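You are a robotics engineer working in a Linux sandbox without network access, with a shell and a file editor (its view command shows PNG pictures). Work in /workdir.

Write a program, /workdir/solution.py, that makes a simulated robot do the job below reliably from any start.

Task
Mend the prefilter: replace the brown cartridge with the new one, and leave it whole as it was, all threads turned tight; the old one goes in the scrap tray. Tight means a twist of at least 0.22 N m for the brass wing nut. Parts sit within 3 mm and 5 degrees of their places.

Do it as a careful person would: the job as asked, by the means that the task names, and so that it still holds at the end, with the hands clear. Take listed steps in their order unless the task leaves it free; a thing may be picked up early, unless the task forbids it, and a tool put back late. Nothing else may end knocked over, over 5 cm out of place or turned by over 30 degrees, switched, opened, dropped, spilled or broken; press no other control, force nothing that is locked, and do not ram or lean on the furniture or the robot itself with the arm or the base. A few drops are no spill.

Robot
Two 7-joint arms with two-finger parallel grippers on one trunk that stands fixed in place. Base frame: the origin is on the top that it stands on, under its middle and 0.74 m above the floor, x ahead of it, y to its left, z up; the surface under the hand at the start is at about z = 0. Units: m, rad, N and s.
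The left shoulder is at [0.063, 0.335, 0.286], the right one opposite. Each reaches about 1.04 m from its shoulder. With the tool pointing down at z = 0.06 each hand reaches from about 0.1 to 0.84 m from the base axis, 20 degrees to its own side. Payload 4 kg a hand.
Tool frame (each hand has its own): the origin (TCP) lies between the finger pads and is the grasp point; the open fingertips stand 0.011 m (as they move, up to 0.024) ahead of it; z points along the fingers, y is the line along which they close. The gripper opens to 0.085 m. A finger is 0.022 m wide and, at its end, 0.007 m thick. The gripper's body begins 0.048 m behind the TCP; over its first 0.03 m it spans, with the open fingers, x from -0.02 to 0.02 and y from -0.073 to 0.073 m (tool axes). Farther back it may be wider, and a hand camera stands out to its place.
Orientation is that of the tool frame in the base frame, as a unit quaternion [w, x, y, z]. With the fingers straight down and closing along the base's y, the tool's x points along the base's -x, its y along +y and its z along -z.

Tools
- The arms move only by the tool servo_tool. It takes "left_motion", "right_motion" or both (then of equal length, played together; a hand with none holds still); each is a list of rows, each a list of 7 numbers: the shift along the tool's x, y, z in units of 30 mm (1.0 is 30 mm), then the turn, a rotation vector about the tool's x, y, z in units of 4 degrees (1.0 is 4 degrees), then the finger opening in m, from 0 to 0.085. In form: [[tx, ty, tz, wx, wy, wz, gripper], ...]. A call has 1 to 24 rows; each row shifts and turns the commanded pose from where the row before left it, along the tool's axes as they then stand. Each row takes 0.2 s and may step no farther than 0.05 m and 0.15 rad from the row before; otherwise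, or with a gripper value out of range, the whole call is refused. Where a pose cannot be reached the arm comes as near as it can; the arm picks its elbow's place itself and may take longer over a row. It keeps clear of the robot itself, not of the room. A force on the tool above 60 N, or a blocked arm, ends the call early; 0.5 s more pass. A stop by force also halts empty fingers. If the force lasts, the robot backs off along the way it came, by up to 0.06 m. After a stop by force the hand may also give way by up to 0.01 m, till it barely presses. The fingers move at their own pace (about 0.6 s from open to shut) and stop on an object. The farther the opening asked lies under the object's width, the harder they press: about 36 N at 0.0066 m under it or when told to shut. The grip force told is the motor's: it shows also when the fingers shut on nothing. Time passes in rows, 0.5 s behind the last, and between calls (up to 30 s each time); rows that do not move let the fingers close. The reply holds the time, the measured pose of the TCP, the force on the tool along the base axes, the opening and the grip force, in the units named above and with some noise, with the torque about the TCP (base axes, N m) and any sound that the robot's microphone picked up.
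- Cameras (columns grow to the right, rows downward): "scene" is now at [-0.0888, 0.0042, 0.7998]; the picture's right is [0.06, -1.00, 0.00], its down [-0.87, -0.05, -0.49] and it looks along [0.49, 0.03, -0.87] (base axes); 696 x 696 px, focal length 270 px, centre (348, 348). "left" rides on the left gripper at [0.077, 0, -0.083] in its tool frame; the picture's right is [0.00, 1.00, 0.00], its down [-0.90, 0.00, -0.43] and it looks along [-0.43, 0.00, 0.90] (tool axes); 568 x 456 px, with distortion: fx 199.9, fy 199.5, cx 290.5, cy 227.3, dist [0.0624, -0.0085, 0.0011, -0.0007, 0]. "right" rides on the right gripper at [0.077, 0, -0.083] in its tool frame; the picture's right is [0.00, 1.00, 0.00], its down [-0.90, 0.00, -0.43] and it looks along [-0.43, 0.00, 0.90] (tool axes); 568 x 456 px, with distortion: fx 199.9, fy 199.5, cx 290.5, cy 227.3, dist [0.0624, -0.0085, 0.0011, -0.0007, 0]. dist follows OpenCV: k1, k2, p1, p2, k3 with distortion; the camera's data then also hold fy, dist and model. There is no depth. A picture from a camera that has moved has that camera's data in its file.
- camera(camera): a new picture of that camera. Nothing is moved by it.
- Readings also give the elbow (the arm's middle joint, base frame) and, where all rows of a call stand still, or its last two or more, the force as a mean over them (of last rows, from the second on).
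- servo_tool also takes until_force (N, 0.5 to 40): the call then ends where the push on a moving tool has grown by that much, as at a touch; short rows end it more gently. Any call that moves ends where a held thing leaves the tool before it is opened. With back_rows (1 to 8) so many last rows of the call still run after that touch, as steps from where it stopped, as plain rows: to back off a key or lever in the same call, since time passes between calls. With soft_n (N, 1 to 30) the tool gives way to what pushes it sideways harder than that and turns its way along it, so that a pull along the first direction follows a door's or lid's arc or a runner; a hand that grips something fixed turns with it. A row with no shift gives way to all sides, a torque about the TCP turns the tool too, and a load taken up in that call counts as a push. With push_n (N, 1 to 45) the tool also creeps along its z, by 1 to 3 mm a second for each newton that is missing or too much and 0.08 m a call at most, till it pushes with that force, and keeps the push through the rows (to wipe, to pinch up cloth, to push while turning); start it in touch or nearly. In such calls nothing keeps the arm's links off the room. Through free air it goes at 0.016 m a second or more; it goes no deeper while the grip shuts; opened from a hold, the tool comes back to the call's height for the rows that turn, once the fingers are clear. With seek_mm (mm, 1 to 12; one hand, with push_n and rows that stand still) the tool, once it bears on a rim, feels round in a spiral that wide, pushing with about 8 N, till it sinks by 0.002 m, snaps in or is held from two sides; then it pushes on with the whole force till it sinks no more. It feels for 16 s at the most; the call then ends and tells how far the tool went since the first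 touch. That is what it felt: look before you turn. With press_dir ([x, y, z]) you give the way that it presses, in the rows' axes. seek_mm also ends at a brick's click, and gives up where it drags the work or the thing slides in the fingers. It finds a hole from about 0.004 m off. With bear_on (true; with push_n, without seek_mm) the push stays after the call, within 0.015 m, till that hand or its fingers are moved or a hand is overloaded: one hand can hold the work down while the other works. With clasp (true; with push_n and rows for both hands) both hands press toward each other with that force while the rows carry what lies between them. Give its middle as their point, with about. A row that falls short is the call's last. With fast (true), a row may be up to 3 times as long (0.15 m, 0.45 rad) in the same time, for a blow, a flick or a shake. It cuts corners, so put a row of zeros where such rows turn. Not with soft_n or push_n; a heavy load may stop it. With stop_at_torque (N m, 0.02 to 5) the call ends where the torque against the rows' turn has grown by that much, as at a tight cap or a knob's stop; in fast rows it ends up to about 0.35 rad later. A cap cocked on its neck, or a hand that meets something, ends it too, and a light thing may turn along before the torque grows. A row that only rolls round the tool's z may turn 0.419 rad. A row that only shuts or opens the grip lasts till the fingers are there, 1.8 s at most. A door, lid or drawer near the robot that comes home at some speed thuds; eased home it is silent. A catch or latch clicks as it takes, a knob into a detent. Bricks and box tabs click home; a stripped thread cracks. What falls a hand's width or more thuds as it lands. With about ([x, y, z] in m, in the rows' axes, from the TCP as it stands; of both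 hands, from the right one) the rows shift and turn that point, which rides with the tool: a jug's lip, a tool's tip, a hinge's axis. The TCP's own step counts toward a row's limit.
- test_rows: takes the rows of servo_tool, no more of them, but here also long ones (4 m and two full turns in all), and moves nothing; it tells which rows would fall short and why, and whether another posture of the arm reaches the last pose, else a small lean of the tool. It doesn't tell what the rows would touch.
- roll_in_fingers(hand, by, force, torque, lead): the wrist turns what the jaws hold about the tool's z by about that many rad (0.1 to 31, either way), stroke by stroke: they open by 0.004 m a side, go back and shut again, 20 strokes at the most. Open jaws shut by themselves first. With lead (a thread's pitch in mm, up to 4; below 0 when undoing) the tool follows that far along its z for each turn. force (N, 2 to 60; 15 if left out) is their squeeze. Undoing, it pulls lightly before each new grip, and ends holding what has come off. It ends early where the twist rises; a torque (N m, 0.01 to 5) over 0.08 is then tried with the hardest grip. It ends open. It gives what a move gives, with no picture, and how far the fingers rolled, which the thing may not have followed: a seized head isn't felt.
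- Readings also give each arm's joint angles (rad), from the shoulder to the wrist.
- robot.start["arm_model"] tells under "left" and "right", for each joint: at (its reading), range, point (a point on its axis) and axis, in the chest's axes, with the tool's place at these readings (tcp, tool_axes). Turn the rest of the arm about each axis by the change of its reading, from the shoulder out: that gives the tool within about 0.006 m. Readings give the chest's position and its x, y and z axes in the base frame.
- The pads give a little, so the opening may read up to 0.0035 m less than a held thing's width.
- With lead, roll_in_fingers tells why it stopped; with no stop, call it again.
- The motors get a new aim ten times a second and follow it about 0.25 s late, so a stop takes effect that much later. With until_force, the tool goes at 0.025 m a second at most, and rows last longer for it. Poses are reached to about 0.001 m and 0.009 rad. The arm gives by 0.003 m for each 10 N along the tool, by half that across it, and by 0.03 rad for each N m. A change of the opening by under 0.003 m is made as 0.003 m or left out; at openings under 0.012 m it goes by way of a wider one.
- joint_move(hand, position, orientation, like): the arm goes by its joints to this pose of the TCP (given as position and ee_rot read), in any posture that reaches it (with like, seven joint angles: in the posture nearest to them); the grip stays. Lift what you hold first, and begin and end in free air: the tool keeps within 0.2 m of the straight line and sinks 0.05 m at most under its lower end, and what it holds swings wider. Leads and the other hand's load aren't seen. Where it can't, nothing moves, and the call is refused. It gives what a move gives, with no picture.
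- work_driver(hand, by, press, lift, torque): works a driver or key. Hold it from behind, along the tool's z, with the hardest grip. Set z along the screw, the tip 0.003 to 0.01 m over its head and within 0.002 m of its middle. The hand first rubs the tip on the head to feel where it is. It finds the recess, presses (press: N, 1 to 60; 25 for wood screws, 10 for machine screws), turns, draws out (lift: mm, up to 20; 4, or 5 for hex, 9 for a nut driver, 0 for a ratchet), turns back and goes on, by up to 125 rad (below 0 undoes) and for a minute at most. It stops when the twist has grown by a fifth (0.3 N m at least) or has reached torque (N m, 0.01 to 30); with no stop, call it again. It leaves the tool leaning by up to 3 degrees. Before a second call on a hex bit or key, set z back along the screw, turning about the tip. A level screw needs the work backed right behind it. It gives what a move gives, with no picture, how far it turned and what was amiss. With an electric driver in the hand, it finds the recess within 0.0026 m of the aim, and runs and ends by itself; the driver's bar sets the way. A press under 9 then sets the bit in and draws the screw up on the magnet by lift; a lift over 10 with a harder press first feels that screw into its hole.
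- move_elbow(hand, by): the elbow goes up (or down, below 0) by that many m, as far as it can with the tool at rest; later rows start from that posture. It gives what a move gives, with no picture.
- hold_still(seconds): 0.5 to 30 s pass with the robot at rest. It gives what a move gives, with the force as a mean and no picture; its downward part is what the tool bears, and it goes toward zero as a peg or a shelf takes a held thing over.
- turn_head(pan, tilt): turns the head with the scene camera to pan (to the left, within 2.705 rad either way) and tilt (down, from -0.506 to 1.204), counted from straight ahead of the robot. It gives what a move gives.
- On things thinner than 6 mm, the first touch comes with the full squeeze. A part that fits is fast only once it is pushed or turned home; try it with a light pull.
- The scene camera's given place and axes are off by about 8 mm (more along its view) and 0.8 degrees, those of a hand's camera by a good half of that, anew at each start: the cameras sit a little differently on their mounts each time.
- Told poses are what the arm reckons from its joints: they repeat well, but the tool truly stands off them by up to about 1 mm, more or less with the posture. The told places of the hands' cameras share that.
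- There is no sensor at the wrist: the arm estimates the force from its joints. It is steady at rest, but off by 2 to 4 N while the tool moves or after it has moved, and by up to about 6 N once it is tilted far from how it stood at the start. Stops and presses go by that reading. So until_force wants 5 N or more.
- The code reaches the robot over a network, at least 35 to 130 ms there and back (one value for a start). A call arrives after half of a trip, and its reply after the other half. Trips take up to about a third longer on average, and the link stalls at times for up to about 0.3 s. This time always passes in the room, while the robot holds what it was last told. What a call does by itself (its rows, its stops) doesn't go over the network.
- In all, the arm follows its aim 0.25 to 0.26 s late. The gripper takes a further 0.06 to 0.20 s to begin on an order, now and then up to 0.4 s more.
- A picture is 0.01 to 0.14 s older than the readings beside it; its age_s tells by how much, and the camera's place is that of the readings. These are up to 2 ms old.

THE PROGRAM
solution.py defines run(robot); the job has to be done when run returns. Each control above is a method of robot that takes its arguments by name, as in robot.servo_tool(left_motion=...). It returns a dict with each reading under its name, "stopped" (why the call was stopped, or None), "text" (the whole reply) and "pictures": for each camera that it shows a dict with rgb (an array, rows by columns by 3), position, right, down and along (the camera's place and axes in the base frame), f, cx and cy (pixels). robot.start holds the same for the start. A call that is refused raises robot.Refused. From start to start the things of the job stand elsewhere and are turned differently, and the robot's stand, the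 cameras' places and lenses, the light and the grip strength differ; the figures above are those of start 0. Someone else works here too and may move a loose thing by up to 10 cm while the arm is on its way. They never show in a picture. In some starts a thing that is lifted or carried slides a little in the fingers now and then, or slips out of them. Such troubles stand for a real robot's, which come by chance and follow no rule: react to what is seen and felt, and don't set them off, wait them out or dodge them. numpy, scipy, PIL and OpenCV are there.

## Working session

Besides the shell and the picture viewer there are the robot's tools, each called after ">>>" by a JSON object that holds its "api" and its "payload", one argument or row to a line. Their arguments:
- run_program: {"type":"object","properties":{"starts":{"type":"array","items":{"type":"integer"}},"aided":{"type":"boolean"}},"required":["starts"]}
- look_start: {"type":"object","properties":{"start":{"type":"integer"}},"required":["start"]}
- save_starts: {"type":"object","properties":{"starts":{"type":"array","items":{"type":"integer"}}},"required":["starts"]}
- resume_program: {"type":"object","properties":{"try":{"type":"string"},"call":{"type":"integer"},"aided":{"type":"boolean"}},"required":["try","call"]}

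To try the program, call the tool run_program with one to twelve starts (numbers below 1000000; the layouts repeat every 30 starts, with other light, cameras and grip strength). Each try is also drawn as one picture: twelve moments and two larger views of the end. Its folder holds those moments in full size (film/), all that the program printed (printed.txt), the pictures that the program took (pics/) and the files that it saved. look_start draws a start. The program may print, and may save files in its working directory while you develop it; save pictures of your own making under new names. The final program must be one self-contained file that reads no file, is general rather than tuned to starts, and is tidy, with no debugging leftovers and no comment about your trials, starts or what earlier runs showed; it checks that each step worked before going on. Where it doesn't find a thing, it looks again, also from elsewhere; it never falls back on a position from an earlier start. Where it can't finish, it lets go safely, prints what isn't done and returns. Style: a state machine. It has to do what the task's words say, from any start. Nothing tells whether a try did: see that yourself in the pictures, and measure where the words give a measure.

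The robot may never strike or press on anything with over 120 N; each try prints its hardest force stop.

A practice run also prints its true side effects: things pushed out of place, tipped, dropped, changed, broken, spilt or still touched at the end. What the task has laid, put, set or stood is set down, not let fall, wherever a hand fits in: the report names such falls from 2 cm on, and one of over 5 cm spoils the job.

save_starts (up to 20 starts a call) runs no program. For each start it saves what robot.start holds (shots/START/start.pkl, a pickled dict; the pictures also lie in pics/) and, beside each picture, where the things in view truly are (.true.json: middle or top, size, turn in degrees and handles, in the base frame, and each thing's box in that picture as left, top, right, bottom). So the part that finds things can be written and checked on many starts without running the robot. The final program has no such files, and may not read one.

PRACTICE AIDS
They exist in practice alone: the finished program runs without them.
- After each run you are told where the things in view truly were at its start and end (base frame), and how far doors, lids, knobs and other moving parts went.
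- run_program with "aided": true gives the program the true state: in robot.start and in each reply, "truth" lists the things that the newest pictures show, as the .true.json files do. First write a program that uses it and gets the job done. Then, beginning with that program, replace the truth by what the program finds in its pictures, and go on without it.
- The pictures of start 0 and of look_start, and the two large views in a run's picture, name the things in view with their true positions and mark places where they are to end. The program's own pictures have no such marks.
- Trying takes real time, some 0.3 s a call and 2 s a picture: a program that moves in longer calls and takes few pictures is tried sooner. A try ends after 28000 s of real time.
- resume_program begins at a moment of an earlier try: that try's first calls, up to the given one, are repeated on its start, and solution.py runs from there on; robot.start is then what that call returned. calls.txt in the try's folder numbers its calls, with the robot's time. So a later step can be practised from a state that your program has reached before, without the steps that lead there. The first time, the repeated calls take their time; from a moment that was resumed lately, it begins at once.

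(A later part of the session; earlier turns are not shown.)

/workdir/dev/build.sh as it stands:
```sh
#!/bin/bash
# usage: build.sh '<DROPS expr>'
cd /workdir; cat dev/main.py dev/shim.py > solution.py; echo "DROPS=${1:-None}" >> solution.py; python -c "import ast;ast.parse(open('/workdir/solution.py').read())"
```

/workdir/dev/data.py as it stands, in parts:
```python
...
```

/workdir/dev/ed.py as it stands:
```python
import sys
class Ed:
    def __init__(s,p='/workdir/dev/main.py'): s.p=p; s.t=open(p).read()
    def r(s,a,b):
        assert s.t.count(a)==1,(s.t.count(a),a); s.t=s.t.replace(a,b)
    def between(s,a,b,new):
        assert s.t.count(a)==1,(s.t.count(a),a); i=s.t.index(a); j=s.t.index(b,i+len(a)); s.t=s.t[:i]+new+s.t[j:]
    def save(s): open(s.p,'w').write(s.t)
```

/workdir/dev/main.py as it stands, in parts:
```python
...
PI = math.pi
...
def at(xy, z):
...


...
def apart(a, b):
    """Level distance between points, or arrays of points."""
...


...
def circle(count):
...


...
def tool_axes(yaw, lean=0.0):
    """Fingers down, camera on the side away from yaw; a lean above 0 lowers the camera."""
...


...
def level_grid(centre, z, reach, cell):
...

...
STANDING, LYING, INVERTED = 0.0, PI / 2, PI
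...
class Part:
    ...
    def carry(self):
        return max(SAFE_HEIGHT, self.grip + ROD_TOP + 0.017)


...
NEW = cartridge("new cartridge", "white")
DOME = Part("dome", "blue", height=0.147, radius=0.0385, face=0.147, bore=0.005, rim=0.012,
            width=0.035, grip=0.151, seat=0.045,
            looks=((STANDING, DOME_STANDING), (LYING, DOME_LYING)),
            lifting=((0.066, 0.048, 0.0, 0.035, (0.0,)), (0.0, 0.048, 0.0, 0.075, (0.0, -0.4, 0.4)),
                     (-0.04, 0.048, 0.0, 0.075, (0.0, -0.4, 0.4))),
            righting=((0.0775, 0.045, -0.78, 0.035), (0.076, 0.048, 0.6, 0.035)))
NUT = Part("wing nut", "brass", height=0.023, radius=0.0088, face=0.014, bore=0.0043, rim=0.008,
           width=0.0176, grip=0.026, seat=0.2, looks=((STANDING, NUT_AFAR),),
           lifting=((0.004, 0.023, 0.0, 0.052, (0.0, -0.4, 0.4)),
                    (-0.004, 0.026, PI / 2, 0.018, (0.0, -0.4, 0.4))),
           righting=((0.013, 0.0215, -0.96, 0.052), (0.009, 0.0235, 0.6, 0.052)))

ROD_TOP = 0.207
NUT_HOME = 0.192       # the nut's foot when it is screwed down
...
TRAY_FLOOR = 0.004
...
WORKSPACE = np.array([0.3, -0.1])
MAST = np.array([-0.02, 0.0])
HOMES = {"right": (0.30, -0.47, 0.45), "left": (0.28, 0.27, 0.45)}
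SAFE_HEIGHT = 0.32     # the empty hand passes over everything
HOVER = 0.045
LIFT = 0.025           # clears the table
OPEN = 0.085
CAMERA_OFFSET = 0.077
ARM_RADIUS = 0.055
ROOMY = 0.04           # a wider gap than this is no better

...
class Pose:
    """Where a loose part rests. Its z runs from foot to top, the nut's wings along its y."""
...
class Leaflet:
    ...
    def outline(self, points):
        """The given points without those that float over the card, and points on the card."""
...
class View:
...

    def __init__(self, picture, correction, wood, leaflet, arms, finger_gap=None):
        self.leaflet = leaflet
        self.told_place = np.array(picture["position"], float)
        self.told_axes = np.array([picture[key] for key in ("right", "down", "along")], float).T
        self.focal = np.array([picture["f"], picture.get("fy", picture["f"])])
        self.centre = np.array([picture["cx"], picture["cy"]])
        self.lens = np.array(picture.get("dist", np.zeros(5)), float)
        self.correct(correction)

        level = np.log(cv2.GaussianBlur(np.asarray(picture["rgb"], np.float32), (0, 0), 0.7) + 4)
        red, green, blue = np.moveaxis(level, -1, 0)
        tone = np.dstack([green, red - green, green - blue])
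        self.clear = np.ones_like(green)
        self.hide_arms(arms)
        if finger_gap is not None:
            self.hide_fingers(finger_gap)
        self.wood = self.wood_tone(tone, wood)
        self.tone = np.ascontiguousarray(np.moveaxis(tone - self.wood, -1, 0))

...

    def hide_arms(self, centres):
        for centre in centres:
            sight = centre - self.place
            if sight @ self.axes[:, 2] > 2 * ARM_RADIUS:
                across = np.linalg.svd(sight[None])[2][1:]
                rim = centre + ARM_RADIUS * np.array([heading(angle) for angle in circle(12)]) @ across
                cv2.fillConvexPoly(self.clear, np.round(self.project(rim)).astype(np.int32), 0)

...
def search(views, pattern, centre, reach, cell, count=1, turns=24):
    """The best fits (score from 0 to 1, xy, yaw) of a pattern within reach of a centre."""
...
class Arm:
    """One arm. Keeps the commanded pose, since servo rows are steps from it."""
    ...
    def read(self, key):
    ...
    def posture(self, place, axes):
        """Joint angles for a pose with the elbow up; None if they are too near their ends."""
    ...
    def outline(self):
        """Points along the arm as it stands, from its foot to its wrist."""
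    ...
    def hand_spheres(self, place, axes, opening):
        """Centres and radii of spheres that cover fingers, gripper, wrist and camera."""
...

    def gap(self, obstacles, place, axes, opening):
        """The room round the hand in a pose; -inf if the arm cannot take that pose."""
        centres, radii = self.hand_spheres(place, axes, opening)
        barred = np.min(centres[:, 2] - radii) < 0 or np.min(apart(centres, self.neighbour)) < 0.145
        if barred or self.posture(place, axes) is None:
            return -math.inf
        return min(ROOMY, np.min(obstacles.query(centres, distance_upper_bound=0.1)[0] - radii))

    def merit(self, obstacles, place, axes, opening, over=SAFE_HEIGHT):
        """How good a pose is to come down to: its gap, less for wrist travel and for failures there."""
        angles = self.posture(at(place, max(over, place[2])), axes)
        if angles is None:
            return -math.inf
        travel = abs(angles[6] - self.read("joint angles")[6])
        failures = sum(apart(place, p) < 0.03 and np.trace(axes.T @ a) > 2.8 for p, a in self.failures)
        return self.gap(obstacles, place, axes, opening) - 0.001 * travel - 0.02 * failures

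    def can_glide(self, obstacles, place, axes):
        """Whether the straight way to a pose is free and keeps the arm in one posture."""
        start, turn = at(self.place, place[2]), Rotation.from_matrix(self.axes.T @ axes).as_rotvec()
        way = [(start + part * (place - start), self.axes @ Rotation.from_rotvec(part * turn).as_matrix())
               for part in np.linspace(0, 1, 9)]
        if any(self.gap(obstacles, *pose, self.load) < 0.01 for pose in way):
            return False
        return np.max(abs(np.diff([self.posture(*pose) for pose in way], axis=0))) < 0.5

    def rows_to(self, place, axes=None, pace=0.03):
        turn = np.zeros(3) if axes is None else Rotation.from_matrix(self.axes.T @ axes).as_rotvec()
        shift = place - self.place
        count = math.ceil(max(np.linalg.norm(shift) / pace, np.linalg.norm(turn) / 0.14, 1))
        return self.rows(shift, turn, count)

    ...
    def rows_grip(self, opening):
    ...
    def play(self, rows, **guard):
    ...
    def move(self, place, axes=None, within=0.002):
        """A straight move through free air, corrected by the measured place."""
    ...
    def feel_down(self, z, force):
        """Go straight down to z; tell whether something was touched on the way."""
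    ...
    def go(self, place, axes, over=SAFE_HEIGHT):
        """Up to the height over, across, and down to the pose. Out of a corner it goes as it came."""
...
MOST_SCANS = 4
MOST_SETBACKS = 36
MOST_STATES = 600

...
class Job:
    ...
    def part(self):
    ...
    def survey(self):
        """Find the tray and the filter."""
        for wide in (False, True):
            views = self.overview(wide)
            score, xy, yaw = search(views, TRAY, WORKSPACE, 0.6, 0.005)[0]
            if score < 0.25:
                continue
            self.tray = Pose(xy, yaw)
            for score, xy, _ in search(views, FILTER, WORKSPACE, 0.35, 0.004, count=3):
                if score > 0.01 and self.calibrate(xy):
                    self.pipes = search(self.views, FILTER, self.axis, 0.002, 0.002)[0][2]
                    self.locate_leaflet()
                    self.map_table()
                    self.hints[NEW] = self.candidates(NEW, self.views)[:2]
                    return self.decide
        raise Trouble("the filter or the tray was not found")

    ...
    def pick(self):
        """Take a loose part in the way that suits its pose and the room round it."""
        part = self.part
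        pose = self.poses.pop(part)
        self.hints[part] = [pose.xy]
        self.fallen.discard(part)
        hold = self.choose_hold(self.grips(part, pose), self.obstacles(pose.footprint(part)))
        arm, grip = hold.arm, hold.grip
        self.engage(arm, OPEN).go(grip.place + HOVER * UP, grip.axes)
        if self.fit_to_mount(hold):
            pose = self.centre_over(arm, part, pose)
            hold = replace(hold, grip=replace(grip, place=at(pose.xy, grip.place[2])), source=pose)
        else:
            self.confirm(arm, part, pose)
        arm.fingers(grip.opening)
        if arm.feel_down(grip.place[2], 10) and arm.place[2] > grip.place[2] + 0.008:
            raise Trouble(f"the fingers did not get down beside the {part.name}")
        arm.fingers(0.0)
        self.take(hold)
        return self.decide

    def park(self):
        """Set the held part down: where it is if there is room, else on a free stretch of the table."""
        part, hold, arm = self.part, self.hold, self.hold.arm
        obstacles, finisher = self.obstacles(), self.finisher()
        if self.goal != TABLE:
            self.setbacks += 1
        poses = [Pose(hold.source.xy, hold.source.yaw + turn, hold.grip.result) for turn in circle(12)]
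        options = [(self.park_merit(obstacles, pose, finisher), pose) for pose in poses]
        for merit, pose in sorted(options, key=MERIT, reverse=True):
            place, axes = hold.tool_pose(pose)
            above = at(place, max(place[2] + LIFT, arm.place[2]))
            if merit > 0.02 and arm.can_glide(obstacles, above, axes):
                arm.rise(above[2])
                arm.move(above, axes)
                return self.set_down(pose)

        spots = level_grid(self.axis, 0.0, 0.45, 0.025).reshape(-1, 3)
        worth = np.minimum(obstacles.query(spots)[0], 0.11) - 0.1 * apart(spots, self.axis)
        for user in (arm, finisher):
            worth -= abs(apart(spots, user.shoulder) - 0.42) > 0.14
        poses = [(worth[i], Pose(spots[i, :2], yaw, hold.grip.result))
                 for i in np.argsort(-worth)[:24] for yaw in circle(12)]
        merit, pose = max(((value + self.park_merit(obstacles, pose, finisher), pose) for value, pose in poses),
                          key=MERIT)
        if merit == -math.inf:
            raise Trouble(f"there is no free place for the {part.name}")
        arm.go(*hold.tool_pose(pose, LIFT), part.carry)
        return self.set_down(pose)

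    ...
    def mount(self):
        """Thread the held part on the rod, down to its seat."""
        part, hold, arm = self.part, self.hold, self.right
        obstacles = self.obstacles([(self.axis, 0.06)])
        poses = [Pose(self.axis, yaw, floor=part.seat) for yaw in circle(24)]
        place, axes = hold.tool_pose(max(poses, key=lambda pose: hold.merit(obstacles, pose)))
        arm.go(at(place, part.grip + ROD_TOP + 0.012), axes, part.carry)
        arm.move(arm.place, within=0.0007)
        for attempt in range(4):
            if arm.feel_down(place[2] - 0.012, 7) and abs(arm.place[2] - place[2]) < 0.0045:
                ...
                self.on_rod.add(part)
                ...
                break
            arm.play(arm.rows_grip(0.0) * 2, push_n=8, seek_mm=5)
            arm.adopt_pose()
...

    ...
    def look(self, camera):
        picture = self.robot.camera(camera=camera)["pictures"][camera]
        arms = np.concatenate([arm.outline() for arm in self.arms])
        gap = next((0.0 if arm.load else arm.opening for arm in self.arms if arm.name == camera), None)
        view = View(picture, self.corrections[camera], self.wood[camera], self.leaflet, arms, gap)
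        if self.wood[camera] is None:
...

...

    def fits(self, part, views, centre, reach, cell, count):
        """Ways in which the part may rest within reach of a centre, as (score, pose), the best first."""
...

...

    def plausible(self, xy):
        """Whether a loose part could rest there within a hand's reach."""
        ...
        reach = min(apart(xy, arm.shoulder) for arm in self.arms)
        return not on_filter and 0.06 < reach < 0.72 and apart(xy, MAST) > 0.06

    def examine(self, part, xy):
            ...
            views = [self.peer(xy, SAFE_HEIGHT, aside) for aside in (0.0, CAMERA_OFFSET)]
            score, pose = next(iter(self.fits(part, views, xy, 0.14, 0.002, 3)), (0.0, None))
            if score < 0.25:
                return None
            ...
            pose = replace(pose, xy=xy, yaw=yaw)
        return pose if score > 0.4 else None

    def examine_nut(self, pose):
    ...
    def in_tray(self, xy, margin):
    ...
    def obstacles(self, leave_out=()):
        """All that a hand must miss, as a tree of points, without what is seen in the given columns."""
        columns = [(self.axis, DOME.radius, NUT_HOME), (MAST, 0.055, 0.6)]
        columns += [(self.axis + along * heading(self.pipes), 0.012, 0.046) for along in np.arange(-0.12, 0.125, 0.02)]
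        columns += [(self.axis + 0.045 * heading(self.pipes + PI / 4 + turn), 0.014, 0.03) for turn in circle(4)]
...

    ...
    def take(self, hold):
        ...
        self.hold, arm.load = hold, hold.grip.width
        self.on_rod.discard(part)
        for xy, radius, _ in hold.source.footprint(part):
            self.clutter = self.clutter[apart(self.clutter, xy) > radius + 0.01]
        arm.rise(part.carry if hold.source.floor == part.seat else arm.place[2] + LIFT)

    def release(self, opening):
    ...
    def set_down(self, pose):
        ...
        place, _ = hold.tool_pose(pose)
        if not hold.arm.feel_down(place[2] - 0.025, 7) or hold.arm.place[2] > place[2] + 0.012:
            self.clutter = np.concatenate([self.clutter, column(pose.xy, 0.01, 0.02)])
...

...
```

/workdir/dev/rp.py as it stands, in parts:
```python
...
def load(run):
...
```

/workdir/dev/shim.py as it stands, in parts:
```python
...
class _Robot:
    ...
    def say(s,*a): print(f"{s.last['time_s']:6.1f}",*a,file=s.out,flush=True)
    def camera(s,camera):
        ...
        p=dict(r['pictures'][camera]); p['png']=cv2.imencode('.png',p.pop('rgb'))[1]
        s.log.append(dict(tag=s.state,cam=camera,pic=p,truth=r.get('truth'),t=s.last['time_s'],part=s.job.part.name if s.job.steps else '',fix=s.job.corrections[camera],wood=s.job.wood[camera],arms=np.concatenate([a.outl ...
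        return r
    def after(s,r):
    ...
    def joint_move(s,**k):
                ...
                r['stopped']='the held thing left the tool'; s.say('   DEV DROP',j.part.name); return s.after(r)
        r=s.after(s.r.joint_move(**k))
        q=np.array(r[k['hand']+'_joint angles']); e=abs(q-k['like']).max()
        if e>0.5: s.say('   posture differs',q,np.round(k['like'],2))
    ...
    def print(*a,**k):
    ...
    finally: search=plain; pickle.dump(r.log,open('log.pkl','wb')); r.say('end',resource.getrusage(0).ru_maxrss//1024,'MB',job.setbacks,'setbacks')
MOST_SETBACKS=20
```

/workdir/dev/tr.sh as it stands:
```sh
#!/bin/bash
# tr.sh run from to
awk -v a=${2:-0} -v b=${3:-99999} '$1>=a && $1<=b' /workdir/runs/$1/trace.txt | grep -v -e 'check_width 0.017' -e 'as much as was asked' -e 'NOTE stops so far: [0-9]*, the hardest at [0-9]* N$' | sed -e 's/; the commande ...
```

View /workdir/dev/m1.png

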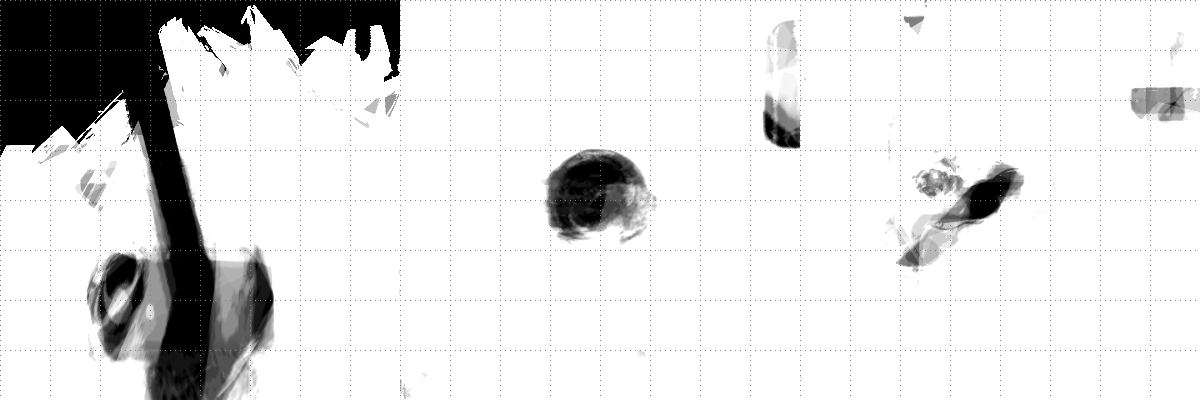

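```bash
cd /workdir; dev/tr.sh 026_start13 560 710 260 | grep -v -e search -e cpu | grep -e posture -e NOTE -e park; cd dev; python - <<'E'
from rp import *
class R: start=pickle.load(open('/workdir/shots/13/start.pkl','rb'))
a=m.Arm(R,'right'); np.set_printoptions(precision=2,suppress=True)
for yaw in m.circle(12):
    ax=m.tool_axes(yaw,0.6-np.pi/2)
    P=[a.posture(np.array([0.43,-0.462,z]),ax) for z in (0.32,0.22,0.1,0.02)]
    if P[0] is not None and P[-1] is not None: print(round(np.degrees(yaw)),*[None if p is None else p[4:] for p in P])
E
```

```text
 569.0 park wing nut
 589.4 NOTE stops so far: 1, the hardest at 60 N | stopped in row 24 (right hand): the held thing left the tool
 667.6 park wing nut
 688.6 NOTE right hand out of reach, approached as far as the arm can: row 1 (row 1: joint 6, 7 at its end (1 is at the shoulder); short by 0.01 m and 0.0 rad) | stops so far: 1, the hardest at 60 N
 692.9 park wing nut
 706.7 NOTE heard: thud | stops so far: 1, the hardest at 60 N | stopped in row 23 (right hand): the held thing left the tool
120 [ 1.19  1.07 -2.16] [ 1.46  0.96 -2.65] None [1.96 1.07 2.74]
```

```bash
cd /workdir/dev; cat > x.py <<'E'
from ed import Ed
e=Ed()
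e.r('''           lifting=((0.004, 0.023, 0.0, 0.052, (0.0, -0.4, 0.4)),
                    (-0.004, 0.026, PI / 2, 0.018, (0.0, -0.4, 0.4))),
''','''           lifting=((-0.004, 0.026, PI / 2, 0.018, (0.0, -0.4, 0.4)),),
''')
e.r('''self.grip + ROD_TOP + 0.017)''','''self.grip + ROD_TOP + MOST_SLIDE + 0.008)''')
e.r('''MAST = np.array([-0.02, 0.0])
''','''MAST_FOOT = np.array([(0.0, 0.0, 0.02), (0.0, 0.0, 0.07), (0.015, 0.0, 0.12), (-0.03, 0.0, 0.12), (-0.075, 0.0, 0.12)])
''')
e.r('''LIFT = 0.025           # clears the table
''','''LIFT = 0.025           # clears the table
MOST_SLIDE = 0.02      # how far a part can sink in the fingers and still be held
''')
e.r('''ARM_RADIUS = 0.055
''','''LIMB = 0.055           # radius that covers the arms and the foot of the head's mast
''')
e.t=e.t.replace('ARM_RADIUS','LIMB').replace('hide_arms(arms)','hide_body(body)').replace('def hide_arms','def hide_body').replace('leaflet, arms, finger_gap','leaflet, body, finger_gap')
e.r('''        arms = np.concatenate([arm.outline() for arm in self.arms])
''','''        body = np.concatenate([MAST_FOOT, self.left.outline(), self.right.outline()])
''')
e.r('''self.leaflet, arms, gap)''','''self.leaflet, body, gap)''')
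e.r('''0.06 < reach < 0.72 and apart(xy, MAST) > 0.06''','''0.06 < reach < 0.72 and apart(xy, MAST_FOOT[0]) > 0.06''')
e.r('''        columns = [(self.axis, DOME.radius, NUT_HOME), (MAST, 0.055, 0.6)]
''','''        columns = [(self.axis, DOME.radius, NUT_HOME), (MAST_FOOT[3], 0.04, 0.6)]
        columns += [(point, 0.045, point[2] + 0.03) for point in MAST_FOOT]
''')
e.between('''    def gap(self, obstacles''','''    def rows_to(self''','''    def gap(self, obstacles, place, axes, opening):
        """The room round the hand in a pose; -inf in the table or where the other hand rests."""
        centres, radii = self.hand_spheres(place, axes, opening)
        if np.min(centres[:, 2] - radii) < 0 or np.min(apart(centres, self.neighbour)) < 0.145:
            return -math.inf
        return min(ROOMY, np.min(obstacles.query(centres, distance_upper_bound=0.1)[0] - radii))

    def postures(self, way, step):
        """Joint angles along a way, if the arm can follow it without changing its posture."""
        angles = [self.posture(*pose) for pose in way]
        smooth = all(entry is not None for entry in angles) and np.max(abs(np.diff(angles, axis=0))) < step
        return angles if smooth else None

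    def merit(self, obstacles, place, axes, opening, over=SAFE_HEIGHT):
        """How good a pose is to come down to: its gap, less for wrist travel and for failures there."""
        angles = self.postures([(at(place, max(over, place[2])), axes), (place, axes)], 1.6)
        if angles is None:
            return -math.inf
        travel = abs(angles[0][6] - self.read("joint angles")[6])
        failures = sum(apart(place, p) < 0.03 and np.trace(axes.T @ a) > 2.8 for p, a in self.failures)
        return self.gap(obstacles, place, axes, opening) - 0.001 * travel - 0.02 * failures

    def can_glide(self, obstacles, place, axes):
        """Whether the straight way to a pose is free and keeps the arm in one posture."""
        start, turn = at(self.place, place[2]), Rotation.from_matrix(self.axes.T @ axes).as_rotvec()
        way = [(start + share * (place - start), self.axes @ Rotation.from_rotvec(share * turn).as_matrix())
               for share in np.linspace(0, 1, 9)]
        return bool(self.postures(way, 0.5)) and all(self.gap(obstacles, *pose, self.load) > 0.01 for pose in way)

''')
e.r('''self.candidates(NEW, self.views)[:2]''','''self.candidates(NEW, self.views)[:3]''')
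e.r('''        self.hints[part] = [pose.xy]
        self.fallen.discard(part)
''','''        self.hints.setdefault(part, []).append(pose.xy)  # should this fail, other likely places come first
        self.fallen.discard(part)
''')
e.r('''        self.on_rod.discard(part)
        for xy''','''        self.on_rod.discard(part)
        self.fallen.discard(part)
        for xy''')
e.r('''        spots = level_grid(self.axis, 0.0, 0.45, 0.025).reshape(-1, 3)
        worth = np.minimum(obstacles.query(spots)[0], 0.11) - 0.1 * apart(spots, self.axis)
''','''        spots = level_grid((0.41, -0.1), 0.0, 0.6, 0.025)[12:-12].reshape(-1, 3)
        worth = np.minimum(obstacles.query(spots)[0], 0.14) - 0.1 * apart(spots, self.axis)
'''.replace("level_grid((0.41, -0.1), 0.0, 0.6, 0.025)[12:-12].reshape(-1, 3)","np.array([(x, y, 0.0) for x in np.arange(0.13, 0.7, 0.02) for y in np.arange(-0.7, 0.5, 0.02)])"))
e.r('''np.argsort(-worth)[:24] for''','''np.argsort(-worth)[:60:2] for''')
e.between('''        arm.go(at(place, part.grip + ROD_TOP + 0.012)''','''            arm.play(arm.rows_grip(0.0) * 2''','''        arm.go(at(place, part.carry), axes, part.carry)
        arm.move(at(place, part.grip + ROD_TOP + MOST_SLIDE), within=0.0007)
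        for attempt in range(4):
            # A tube that has sunk in the fingers is seated while the hand is still high.
            slack = MOST_SLIDE if attempt and part is not NUT else 0.0045
            if arm.feel_down(place[2] - 0.012, 7) and -0.0045 < arm.place[2] - place[2] < slack:
                self.release(OPEN if part is not NUT else 0.05)
                self.on_rod.add(part)
                return self.decide
            if attempt == 3 or arm.read("position")[2] < place[2] - 0.0045:
                break
''')
e.r('''hold.arm.place[2] > place[2] + 0.012:''','''hold.arm.place[2] > place[2] + MOST_SLIDE:''')
e.between('''    def fits(self''','''    def plausible(self''','''    def fits(self, part, views, centre, reach, cell, likely):
        """Ways in which the part may rest near a centre, as (score, pose); the likely tilt is favoured."""
        fits = [(score, Pose(xy, yaw, tilt, TRAY_FLOOR * self.in_tray(xy, 0.0))) for tilt, pattern in part.looks
                for score, xy, yaw in search(views, pattern, centre, reach, cell, count=8, turns=18)
                if self.plausible(xy)]
        return sorted(fits, key=lambda fit: fit[0] * (1.3 if fit[1].tilt == likely else 1.0), reverse=True)

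    def candidates(self, part, views):
        """The likeliest places of a part on the whole table."""
        places = []
        for score, pose in self.fits(part, views, WORKSPACE, 0.6, 0.004, LYING if part in self.fallen else STANDING):
            if score > 0.03 and all(apart(pose.xy, place) > 0.06 for place in places):
                places.append(pose.xy)
        return places

''')
e.r('''            score, pose = next(iter(self.fits(part, views, xy, 0.14, 0.002, 3)), (0.0, None))
''','''            # From two sides a lying tube fits the standing pattern fairly well, but not the reverse.
            score, pose = next(iter(self.fits(part, views, xy, 0.14, 0.002, LYING)), (0.0, None))
''')
e.r('''        return pose if score > 0.4 else None
''','''        return pose if score > 0.6 - 0.05 * self.scans else None
''')
e.r('''MOST_SETBACKS = 36
MOST_STATES = 600''','''MOST_SETBACKS = 60
MOST_STATES = 900''')
e.save()
e=Ed('/workdir/dev/shim.py')
e.r("arms=np.concatenate([a.outline() for a in s.job.arms])","arms=np.concatenate([MAST_FOOT]+[a.outline() for a in s.job.arms])")
e.r("MOST_SETBACKS=20","MOST_SETBACKS=26")
e.r("""        r=s.after(s.r.joint_move(**k))
""","""        try: r=s.after(s.r.joint_move(**k))
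        except s.Refused: s.say('   REFUSED',k['hand'],np.round(k['position'],3),np.round(k['like'],2),'from',np.round(s.last[k['hand']+'_joint angles'],2)); raise
""")
e.save()
E
python x.py; grep -n "spots = " main.py; python -c "
from rp import *
print([p.carry for p in (m.OLD,m.DOME,m.NUT)])"; ./build.sh None
```

```text
956:        spots = np.array([(x, y, 0.0) for x in np.arange(0.13, 0.7, 0.02) for y in np.arange(-0.7, 0.5, 0.02)])
[0.34600000000000003, 0.386, 0.32]
```

>>> {"api": "run_program", "payload": {
  "starts": [31,32,33,35,37,38,40,41],
  "aided": true
}}

```text
start 31: the program ran to its end; ended at 586 s after 241 calls; force stops 0; side effects: none; picture: runs/027_start31/film.png
truly, at the start (base frame, m): cartridge middle [0.551, -0.221, 0.055], turned -23.0 degrees; clear filter dome middle [0.255, -0.028, 0.119], turned -45.0 degrees; brass wing nut middle [0.255, -0.028, 0.204], turned -45.0 degrees; brown cartridge middle [0.255, -0.028, 0.108], turned -45.0 degrees; scrap top [0.035, 0.163, 0.004], turned -45.0 degrees; leaflet middle [0.493, 0.147, 0.133], turned -57.0 degrees
truly, at the end (base frame, m): cartridge middle [0.254, -0.028, 0.108], turned 21.0 degrees; clear filter dome middle [0.254, -0.028, 0.119], turned -61.0 degrees; brass wing nut middle [0.255, -0.028, 0.204], turned 98.0 degrees; brown cartridge middle [0.023, 0.146, 0.059], turned -30.0 degrees; scrap top [0.035, 0.163, 0.004], turned -45.0 degrees; leaflet middle [0.493, 0.147, 0.133], turned -57.0 degrees
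The nut took a twist of 1.06 N m.
Done: the new cartridge is in, the nut is tight, the old cartridge is in the tray.

start 32: the program ran to its end; ended at 649 s after 246 calls; force stops 0; side effects: none; picture: runs/027_start32/film.png
truly, at the start (base frame, m): cartridge middle [0.307, -0.202, 0.055], turned -39.0 degrees; clear filter dome middle [0.36, 0.0, 0.119], turned -90.0 degrees; brass wing nut middle [0.36, 0.0, 0.204], turned -90.0 degrees; brown cartridge middle [0.36, 0.0, 0.108], turned -90.0 degrees; scrap top [0.34, 0.29, 0.004], turned -90.0 degrees; scrap tray middle [0.34, 0.29, 0.015], turned -90.0 degrees; leaflet middle [0.59, -0.108, 0.133], turned -77.0 degrees
truly, at the end (base frame, m): cartridge middle [0.36, -0.001, 0.108], turned -29.0 degrees; clear filter dome middle [0.361, 0.0, 0.119], turned 112.0 degrees; brass wing nut middle [0.36, 0.0, 0.204], turned 94.0 degrees; brown cartridge middle [0.345, 0.285, 0.059], turned -60.0 degrees; scrap top [0.34, 0.29, 0.004], turned -90.0 degrees; scrap tray middle [0.34, 0.29, 0.015], turned -90.0 degrees
The nut took a twist of 1.34 N m.
Done: the new cartridge is in, the nut is tight, the old cartridge is in the tray.

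start 33: the program ran to its end; ended at 647 s after 266 calls; force stops 0; side effects: none; picture: runs/027_start33/film.png
truly, at the start (base frame, m): cartridge middle [0.265, -0.243, 0.055], turned 139.0 degrees; clear filter dome middle [0.36, -0.1, 0.119], turned -90.0 degrees; brass wing nut middle [0.36, -0.1, 0.204], turned -90.0 degrees; brown cartridge middle [0.36, -0.1, 0.108], turned -90.0 degrees; scrap top [0.34, 0.19, 0.004], turned -90.0 degrees; leaflet middle [0.622, -0.139, 0.133], turned -102.0 degrees; scrap tray middle [0.34, 0.19, 0.015], turned -90.0 degrees
truly, at the end (base frame, m): cartridge middle [0.36, -0.1, 0.108], turned 149.0 degrees; clear filter dome middle [0.359, -0.099, 0.119], turned -141.0 degrees; brass wing nut middle [0.36, -0.1, 0.204], turned 65.0 degrees; brown cartridge middle [0.34, 0.185, 0.059], turned -53.0 degrees
The nut took a twist of 1.16 N m.
Done: the new cartridge is in, the nut is tight, the old cartridge is in the tray.

start 35: the program ran to its end; ended at 817 s after 349 calls; force stops 0; side effects: none; picture: runs/027_start35/film.png
truly, at the start (base frame, m): cartridge middle [0.413, -0.221, 0.055], turned -172.0 degrees; clear filter dome middle [0.36, 0.0, 0.119], turned -90.0 degrees; brass wing nut middle [0.36, 0.0, 0.204], turned -90.0 degrees; brown cartridge middle [0.36, 0.0, 0.108], turned -90.0 degrees; scrap top [0.34, 0.29, 0.004], turned -90.0 degrees; food tin middle [0.12, 0.02, 0.053], turned -97.0 degrees; scrap tray middle [0.34, 0.29, 0.015], turned -90.0 degrees; leaflet middle [0.647, 0.128, 0.133], turned -83.0 degrees
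truly, at the end (base frame, m): cartridge middle [0.36, -0.001, 0.108], turned -141.0 degrees; clear filter dome middle [0.36, 0.0, 0.119], turned -75.0 degrees; brass wing nut middle [0.36, 0.0, 0.204], turned 65.0 degrees; brown cartridge middle [0.335, 0.295, 0.059], turned -64.0 degrees; scrap top [0.34, 0.29, 0.004], turned -90.0 degrees; scrap tray middle [0.34, 0.29, 0.015], turned -90.0 degrees
park: the part slipped out of the fingers
mount: the part slipped out of the fingers
The nut took a twist of 1.12 N m.
Done: the new cartridge is in, the nut is tight, the old cartridge is in the tray.

start 37: the program ran to its end; ended at 675 s after 281 calls; force stops 0; side effects: none; picture: runs/027_start37/film.png
truly, at the start (base frame, m): cartridge middle [0.273, -0.296, 0.055], turned -94.0 degrees; clear filter dome middle [0.21, -0.15, 0.119], turned -90.0 degrees; brass wing nut middle [0.21, -0.15, 0.204], turned -90.0 degrees; brown cartridge middle [0.21, -0.15, 0.108], turned -90.0 degrees; scrap top [0.19, 0.14, 0.004], turned -90.0 degrees; leaflet middle [0.49, -0.175, 0.133], turned -109.0 degrees
truly, at the end (base frame, m): cartridge middle [0.209, -0.15, 0.108], turned 145.0 degrees; clear filter dome middle [0.21, -0.149, 0.119], turned -98.0 degrees; brass wing nut middle [0.21, -0.15, 0.204], turned 76.0 degrees; brown cartridge middle [0.215, 0.145, 0.059], turned -62.0 degrees; scrap top [0.19, 0.14, 0.004], turned -90.0 degrees
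The nut took a twist of 0.90 N m.
find: the left arm was stopped: stopped (left hand): the arm was blocked (upper arm on som
Done: the new cartridge is in, the nut is tight, the old cartridge is in the tray.

start 38: the program ran to its end; ended at 1975 s after 772 calls; force stops 0; side effects: none; picture: runs/027_start38/film.png
truly, at the start (base frame, m): cartridge middle [0.238, -0.23, 0.055], turned 49.0 degrees; clear filter dome middle [0.36, -0.1, 0.119], turned -90.0 degrees; brass wing nut middle [0.36, -0.1, 0.204], turned -90.0 degrees; brown cartridge middle [0.36, -0.1, 0.108], turned -90.0 degrees; scrap top [0.34, 0.19, 0.004], turned -90.0 degrees; scrap tray middle [0.34, 0.19, 0.015], turned -90.0 degrees; leaflet middle [0.593, -0.044, 0.133], turned -111.0 degrees; food tin middle [0.12, -0.08, 0.053], turned -97.0 degrees
truly, at the end (base frame, m): cartridge middle [0.36, -0.101, 0.108], turned 6.0 degrees; clear filter dome middle [0.36, -0.099, 0.119], turned -112.0 degrees; brass wing nut middle [0.36, -0.1, 0.204], turned -51.0 degrees; brown cartridge middle [0.341, 0.189, 0.059], turned -60.0 degrees
park: the part slipped out of the fingers
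pick: the right hand was held up on its way down
pick: the left hand was held up on its way down
pick: the fingers closed to 0.000 m, not on the new cartridge
mount: the part slipped out of the fingers
The nut took a twist of 0.97 N m.
Done: the new cartridge is in, the nut is tight, the old cartridge is in the tray.

start 40: the program ran to its end; ended at 664 s after 278 calls; force stops 0; side effects: none; picture: runs/027_start40/film.png
truly, at the start (base frame, m): cartridge middle [0.382, -0.225, 0.055], turned 154.0 degrees; clear filter dome middle [0.36, 0.0, 0.119], turned -90.0 degrees; brass wing nut middle [0.36, 0.0, 0.204], turned -90.0 degrees; brown cartridge middle [0.36, 0.0, 0.108], turned -90.0 degrees; scrap top [0.34, 0.29, 0.004], turned -90.0 degrees; scrap tray middle [0.34, 0.29, 0.015], turned -90.0 degrees
truly, at the end (base frame, m): cartridge middle [0.36, -0.001, 0.108], turned -176.0 degrees; clear filter dome middle [0.36, 0.0, 0.119], turned -90.0 degrees; brass wing nut middle [0.36, 0.0, 0.204], turned 99.0 degrees; brown cartridge middle [0.335, 0.285, 0.059], turned -58.0 degrees; scrap tray middle [0.34, 0.29, 0.015], turned -90.0 degrees
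park: the part slipped out of the fingers
take_off: the part slipped out of the fingers
The nut took a twist of 1.00 N m.
Done: the new cartridge is in, the nut is tight, the old cartridge is in the tray.

start 41: the program ran to its end; ended at 603 s after 238 calls; force stops 0; side effects: none; picture: runs/027_start41/film.png
truly, at the start (base frame, m): cartridge middle [0.379, -0.148, 0.055], turned 88.0 degrees; clear filter dome middle [0.255, -0.028, 0.119], turned -45.0 degrees; brass wing nut middle [0.255, -0.028, 0.204], turned -45.0 degrees; brown cartridge middle [0.255, -0.028, 0.108], turned -45.0 degrees; scrap top [0.035, 0.163, 0.004], turned -45.0 degrees; leaflet middle [0.368, 0.267, 0.133], turned -49.0 degrees; food tin middle [0.071, -0.184, 0.053], turned -52.0 degrees
truly, at the end (base frame, m): cartridge middle [0.255, -0.028, 0.108], turned 118.0 degrees; clear filter dome middle [0.254, -0.029, 0.119], turned -43.0 degrees; brass wing nut middle [0.255, -0.028, 0.204], turned 129.0 degrees; brown cartridge middle [0.034, 0.166, 0.059], turned -90.0 degrees; scrap top [0.035, 0.163, 0.004], turned -45.0 degrees; leaflet middle [0.368, 0.267, 0.133], turned -49.0 degrees
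The nut took a twist of 0.91 N m.
Done: the new cartridge is in, the nut is tight, the old cartridge is in the tray.
```

```bash
cd /workdir; dev/tr.sh 027_start37 600 900 260 | grep -v -e cpu; echo; dev/tr.sh 027_start38 200 2000 175 | grep -v -e 'search' -e cpu -e tray_spot -e candid -e ' find ' -e ' scan ' -e take_stock -e back_off -e ' pick ' -e release -e check_w | head -90
```

```text
 627.9 NOTE stopped in row 3 (right hand): the torque grew by the amount asked
 638.6 find brown cartridge
 651.3 NOTE the left upper arm leant on something, up to 60 N | hardest press of base, trunk or arm so far: 57 N | stops so far: 1 | stopped (left hand): the arm was blocked (upper arm on something outside)
 651.3 TROUBLE Trouble('the left arm was stopped: stopped (left hand): the arm was blocked (upper arm on something outside)
 651.3 back_off brown cartridge
 652.2 NOTE the left upper arm leant on something, up to 5 N | hardest press of base, trunk or arm so far: 57 N | stops so far: 1
 653.0 NOTE the left upper arm leant on something, up to 5 N | hardest press of base, trunk or arm so far: 57 N | stops so far: 1
 653.0 scan brown cartridge
 655.5 NOTE the left upper arm leant on something, up to 5 N | hardest press of base, trunk or arm so far: 57 N | stops so far: 1
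 656.3 NOTE hardest press of base, trunk or arm so far: 57 N | stops so far: 1
 657.0 NOTE hardest press of base, trunk or arm so far: 57 N | stops so far: 1
 658.1 NOTE hardest press of base, trunk or arm so far: 57 N | stops so far: 1
 662.5 NOTE hardest press of base, trunk or arm so far: 57 N | stops so far: 1
 662.5 search fits z0.110 n4 0.66@0.212,0.148 0.30@-0.224,0.192 0.30@-0.208,-0.128
 662.5 search fits z0.026 n4 0.27@0.228,0.168 0.21@0.192,0.132 0.18@0.192,0.204
 662.5 candidates [[0.212, 0.148], [-0.224, 0.192], [-0.208, -0.128], [-0.248, 0.116], [-0.248, -0.34]] | true [0.215, 0.145, 0.059] yaw -62.0 tilt 0
 662.5 find brown cartridge
 667.4 NOTE hardest press of base, trunk or arm so far: 57 N | stops so far: 1
 669.7 NOTE hardest press of base, trunk or arm so far: 57 N | stops so far: 1
 671.1 NOTE hardest press of base, trunk or arm so far: 57 N | stops so far: 1
 671.1 search fits z0.110 n2 0.99@0.216,0.140 0.08@0.224,0.010 0.01@0.236,0.094
 671.1 search fits z0.026 n2 0.51@0.214,0.144 0.14@0.206,0.194 0.11@0.166,0.160
 671.1 search locate_tray z0.020 n2 0.74@0.190,0.139
 671.1 examine at [0.212 0.148] -> [0.216 0.14 ] yaw 0 tilt 0 | true [0.215, 0.145, 0.059] yaw -62.0 tilt 0
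 671.1 withdraw 
 674.5 NOTE hardest press of base, trunk or arm so far: 57 N | stops so far: 1
 674.5 end 276 MB 2 setbacks

 209.7 park wing nut
 212.7 NOTE heard: thud | stopped (right hand): the held thing left the tool
 212.7 posture differs [ 0.517 0.204 0.367 1.611 -0.073 1.356 -1.602] [-0.13 0.21 0. 1.58 -0. 1.35 -1.57]
 212.7 TROUBLE Slipped('the part slipped out of the fingers') [ 0.437 -0.244 0.315] [0.28 0.27 0.45]
 249.3 examine at [ 0.412 -0.276] -> [ 0.4095 -0.273 ] yaw 33 tilt 90 | true [0.408, -0.273, 0.009] yaw -59.0 tilt 90
 249.3 choose_hold right [ 0.406 -0.275 0.028] z [-0.21 0.33 -0.92] w 0.018 o 0.048 result 1.6 merit 0.029
 278.2 park wing nut
 302.3 set_down [ 0.43 -0.36] yaw 330 tilt 90 seen None | true [0.408, -0.273, 0.009] yaw -59.0 tilt 90
 324.4 examine at [ 0.43 -0.36] -> [ 0.431 -0.358] yaw 333 tilt 90 | true [0.43, -0.358, 0.009] yaw -119.0 tilt 90
 324.4 choose_hold right [ 0.439 -0.362 0.024] z [-0.5 0.26 -0.83] w 0.052 o 0.082 result 0.0 merit 0.038
 356.3 park wing nut
 360.6 NOTE heard: thud | stopped in row 9 (right hand): the held thing left the tool
 360.6 TROUBLE Slipped('the part slipped out of the fingers') [ 0.439 -0.363 0.32 ] [0.28 0.27 0.45]
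 414.4 examine at [ 0.24 -0.288] -> [ 0.2356 -0.2896] yaw 86 tilt 180 | true [0.235, -0.29, 0.012] yaw -4.0 tilt 180
 414.4 choose_hold right [ 0.236 -0.29 0.026] z [-0.35 0.17 -0.92] w 0.0176 o 0.032 result 3.1 merit 0.002
 432.1 TROUBLE Trouble('the right hand was held up on its way down') [ 0.237 -0.289 0.12 ] [0.28 0.27 0.45]
 442.7 examine at [ 0.136 -0.056] -> None | true [0.235, -0.29, 0.012] yaw -4.0 tilt 180
 448.9 examine at [0.416 0.144] -> None | true [0.235, -0.29, 0.012] yaw -4.0 tilt 180
 490.5 examine at [ 0.236 -0.29 ] -> [ 0.2361 -0.2898] yaw 86 tilt 180 | true [0.235, -0.29, 0.012] yaw -4.0 tilt 180
 490.5 choose_hold right [ 0.236 -0.285 0.024] z [-0.04 -0.56 -0.83] w 0.052 o 0.082 result 1.6 merit -0.035
 508.4 TROUBLE Trouble('the right hand was held up on its way down') [ 0.236 -0.285 0.077] [0.28 0.27 0.45]
 552.1 examine at [ 0.236 -0.29 ] -> [ 0.2356 -0.2896] yaw 86 tilt 180 | true [0.235, -0.29, 0.012] yaw -4.0 tilt 180
 552.1 choose_hold right [ 0.236 -0.29 0.026] z [-0.37 -0.12 -0.92] w 0.0176 o 0.048 result 3.1 merit -0.017
 568.2 TROUBLE Trouble('the right hand was held up on its way down') [ 0.235 -0.29 0.124] [0.28 0.27 0.45]
 612.4 examine at [ 0.236 -0.29 ] -> [ 0.2356 -0.2898] yaw 86 tilt 180 | true [0.235, -0.29, 0.012] yaw -4.0 tilt 180
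 612.4 choose_hold right [ 0.236 -0.29 0.026] z [-0.35 0.17 -0.92] w 0.0176 o 0.032 result 3.1 merit -0.018
 629.9 TROUBLE Trouble('the right hand was held up on its way down') [ 0.236 -0.289 0.119] [0.28 0.27 0.45]
 677.5 examine at [ 0.236 -0.29 ] -> [ 0.2357 -0.2896] yaw 86 tilt 180 | true [0.235, -0.29, 0.012] yaw -4.0 tilt 180
 677.5 choose_hold right [ 0.236 -0.285 0.024] z [-0.04 -0.56 -0.83] w 0.052 o 0.082 result 1.6 merit -0.054
 695.5 TROUBLE Trouble('the right hand was held up on its way down') [ 0.236 -0.285 0.077] [0.28 0.27 0.45]
 738.3 examine at [ 0.236 -0.29 ] -> [ 0.2359 -0.2898] yaw 86 tilt 180 | true [0.235, -0.29, 0.012] yaw -4.0 tilt 180
 738.3 choose_hold right [ 0.236 -0.29 0.026] z [-0.37 -0.12 -0.92] w 0.0176 o 0.048 result 3.1 merit -0.037
 754.6 TROUBLE Trouble('the right hand was held up on its way down') [ 0.236 -0.29 0.124] [0.28 0.27 0.45]
 798.8 examine at [ 0.236 -0.29 ] -> [ 0.2356 -0.2898] yaw 86 tilt 180 | true [0.235, -0.29, 0.012] yaw -4.0 tilt 180
 798.8 choose_hold right [ 0.236 -0.29 0.026] z [-0.35 0.17 -0.92] w 0.0176 o 0.032 result 3.1 merit -0.038
 816.6 TROUBLE Trouble('the right hand was held up on its way down') [ 0.237 -0.29 0.117] [0.28 0.27 0.45]
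 864.1 examine at [ 0.236 -0.29 ] -> [ 0.2359 -0.2896] yaw 86 tilt 180 | true [0.235, -0.29, 0.012] yaw -4.0 tilt 180
 864.1 choose_hold right [ 0.236 -0.285 0.024] z [-0.04 -0.56 -0.83] w 0.052 o 0.082 result 1.6 merit -0.074
 882.1 TROUBLE Trouble('the right hand was held up on its way down') [ 0.236 -0.285 0.074] [0.28 0.27 0.45]
 925.1 examine at [ 0.236 -0.29 ] -> [ 0.2359 -0.2896] yaw 86 tilt 180 | true [0.235, -0.29, 0.012] yaw -4.0 tilt 180
 925.1 choose_hold left [ 0.236 -0.29 0.026] z [ 0.35 -0.17 -0.92] w 0.0176 o 0.048 result 3.1 merit -0.016
 947.2 TROUBLE Trouble('the left hand was held up on its way down') [ 0.3 -0.47 0.45] [ 0.236 -0.29 0.088]
 995.3 examine at [ 0.236 -0.29 ] -> [ 0.2359 -0.2899] yaw 86 tilt 180 | true [0.235, -0.29, 0.012] yaw -4.0 tilt 180
 995.3 choose_hold right [ 0.236 -0.29 0.026] z [-0.37 -0.12 -0.92] w 0.0176 o 0.048 result 3.1 merit -0.057
1013.6 TROUBLE Trouble('the right hand was held up on its way down') [ 0.236 -0.29 0.087] [0.28 0.27 0.45]
1059.0 examine at [ 0.236 -0.29 ] -> [ 0.2357 -0.2896] yaw 86 tilt 180 | true [0.235, -0.29, 0.012] yaw -4.0 tilt 180
1059.0 choose_hold left [ 0.236 -0.29 0.026] z [-0.37 -0.12 -0.92] w 0.0176 o 0.048 result 3.1 merit -0.017
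1081.7 TROUBLE Trouble('the left hand was held up on its way down') [ 0.3 -0.471 0.45 ] [ 0.236 -0.29 0.087]
1129.3 examine at [ 0.236 -0.29 ] -> [ 0.2356 -0.2899] yaw 86 tilt 180 | true [0.235, -0.29, 0.012] yaw -4.0 tilt 180
1129.3 choose_hold left [ 0.236 -0.29 0.026] z [-0.37 -0.12 -0.92] w 0.0176 o 0.048 result 3.1 merit -0.017
1153.7 TROUBLE Trouble('the left hand was held up on its way down') [ 0.3 -0.471 0.45 ] [ 0.236 -0.291 0.086]
1203.7 examine at [ 0.236 -0.29 ] -> [ 0.2358 -0.2897] yaw 86 tilt 180 | true [0.235, -0.29, 0.012] yaw -4.0 tilt 180
1203.7 choose_hold left [ 0.236 -0.29 0.026] z [ 0.35 -0.17 -0.92] w 0.0176 o 0.048 result 3.1 merit -0.018
1229.7 TROUBLE Trouble('the left hand was held up on its way down') [ 0.3 -0.47 0.45] [ 0.236 -0.291 0.083]
1281.3 examine at [ 0.236 -0.29 ] -> [ 0.2356 -0.2899] yaw 86 tilt 180 | true [0.235, -0.29, 0.012] yaw -4.0 tilt 180
1281.3 choose_hold right [ 0.236 -0.29 0.026] z [-0.35 0.17 -0.92] w 0.0176 o 0.032 result 3.1 merit -0.058
1308.0 park wing nut
1314.4 NOTE heard: thud | stopped (right hand): the held thing left the tool
1314.4 TROUBLE Slipped('the part slipped out of the fingers') [ 0.347 -0.414 0.32 ] [0.28 0.27 0.45]
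1371.3 examine at [ 0.336 -0.316] -> [ 0.3369 -0.3167] yaw 20 tilt 0 | true [0.336, -0.317, 0.012] yaw -69.0 tilt 0
1371.3 take_off dome
1371.3 choose_hold right [ 0.36 -0.099 0.196] z [ 0. -0. -1.] w 0.035 o 0.065 result 0.0 merit 0.039
1390.5 park dome
1408.3 set_down [ 0.49 -0.4 ] yaw 300 tilt 0 seen [ 0.4902 -0.399 ] yaw 300 tilt 0 | true [0.489, -0.4, 0.074] yaw -150.0 tilt 0
1408.3 take_off brown cartridge
1408.3 choose_hold left [ 0.36 -0.099 0.164] z [-0. 0. -1.] w 0.052 o 0.082 result 0.0 merit 0.040
1430.4 scrap brown cartridge
1448.1 set_down [0.34 0.19] yaw 30 tilt 0 seen [0.345 0.19 ] yaw 30 tilt 0 | true [0.341, 0.189, 0.059] yaw -60.0 tilt 0
1448.1 choose_hold right [ 0.238 -0.23 0.111] z [ 0.08 -0.29 -0.96] w 0.052 o 0.082 result 0.0 merit 0.032
1471.5 TROUBLE Trouble('the fingers closed to 0.000 m, not on the new cartridge') [ 0.238 -0.23 0.111] [0.28 0.27 0.45]
1491.8 examine at [ 0.044 -0.072] -> None | true [0.227, -0.194, 0.055] yaw 44.0 tilt 0
1499.6 examine at [ 0.528 -0.228] -> None | true [0.227, -0.194, 0.055] yaw 44.0 tilt 0
1504.1 examine at [ 0.238 -0.23 ] -> [ 0.228 -0.194] yaw 0 tilt 0 | true [0.227, -0.194, 0.055] yaw 44.0 tilt 0
1504.1 choose_hold right [ 0.228 -0.194 0.111] z [ 0.15 -0.26 -0.96] w 0.052 o 0.082 result 0.0 merit 0.040
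1521.9 park new cartridge
1544.2 set_down [ 0.31 -0.48] yaw 270 tilt 0 seen None | true [0.227, -0.194, 0.055] yaw 44.0 tilt 0
1551.6 examine at [ 0.31 -0.48] -> [ 0.31 -0.48] yaw 0 tilt 0 | true [0.31, -0.481, 0.055] yaw -42.0 tilt 0
1551.6 choose_hold right [ 0.31 -0.48 0.111] z [ 0. 0. -1.] w 0.052 o 0.082 result 0.0 merit 0.040
1562.1 centre_over [ 0.3095 -0.4805] yaw 0 tilt 0 | true [0.31, -0.481, 0.055] yaw -42.0 tilt 0
1569.1 mount new cartridge
1569.7 NOTE stopped in row 1 (right hand): the held thing left the tool
1569.7 TROUBLE Slipped('the part slipped out of the fingers') [ 0.31 -0.48 0.138] [0.28 0.27 0.45]
1602.4 examine at [ 0.3 -0.456] -> [ 0.3 -0.458] yaw 0 tilt 0 | true [0.299, -0.458, 0.055] yaw -54.0 tilt 0
1602.4 choose_hold right [ 0.3 -0.458 0.111] z [-0. -0. -1.] w 0.052 o 0.082 result 0.0 merit 0.040
1612.4 centre_over [ 0.3005 -0.4575] yaw 0 tilt 0 | true [0.299, -0.458, 0.055] yaw -54.0 tilt 0
1620.0 mount new cartridge
1638.2 choose_hold right [ 0.49 -0.399 0.151] z [-0. -0. -1.] w 0.035 o 0.065 result 0.0 merit 0.040
1650.8 centre_over [ 0.49 -0.3992] yaw 300 tilt 0 | true [0.489, -0.4, 0.074] yaw -150.0 tilt 0
1658.1 mount dome
1680.2 NOTE the right tool went since the first touch: [-0.0007, 0.0014, -0.0182] | stopped in row 2 (right hand): it sank and bears again, or is held from two sides
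```

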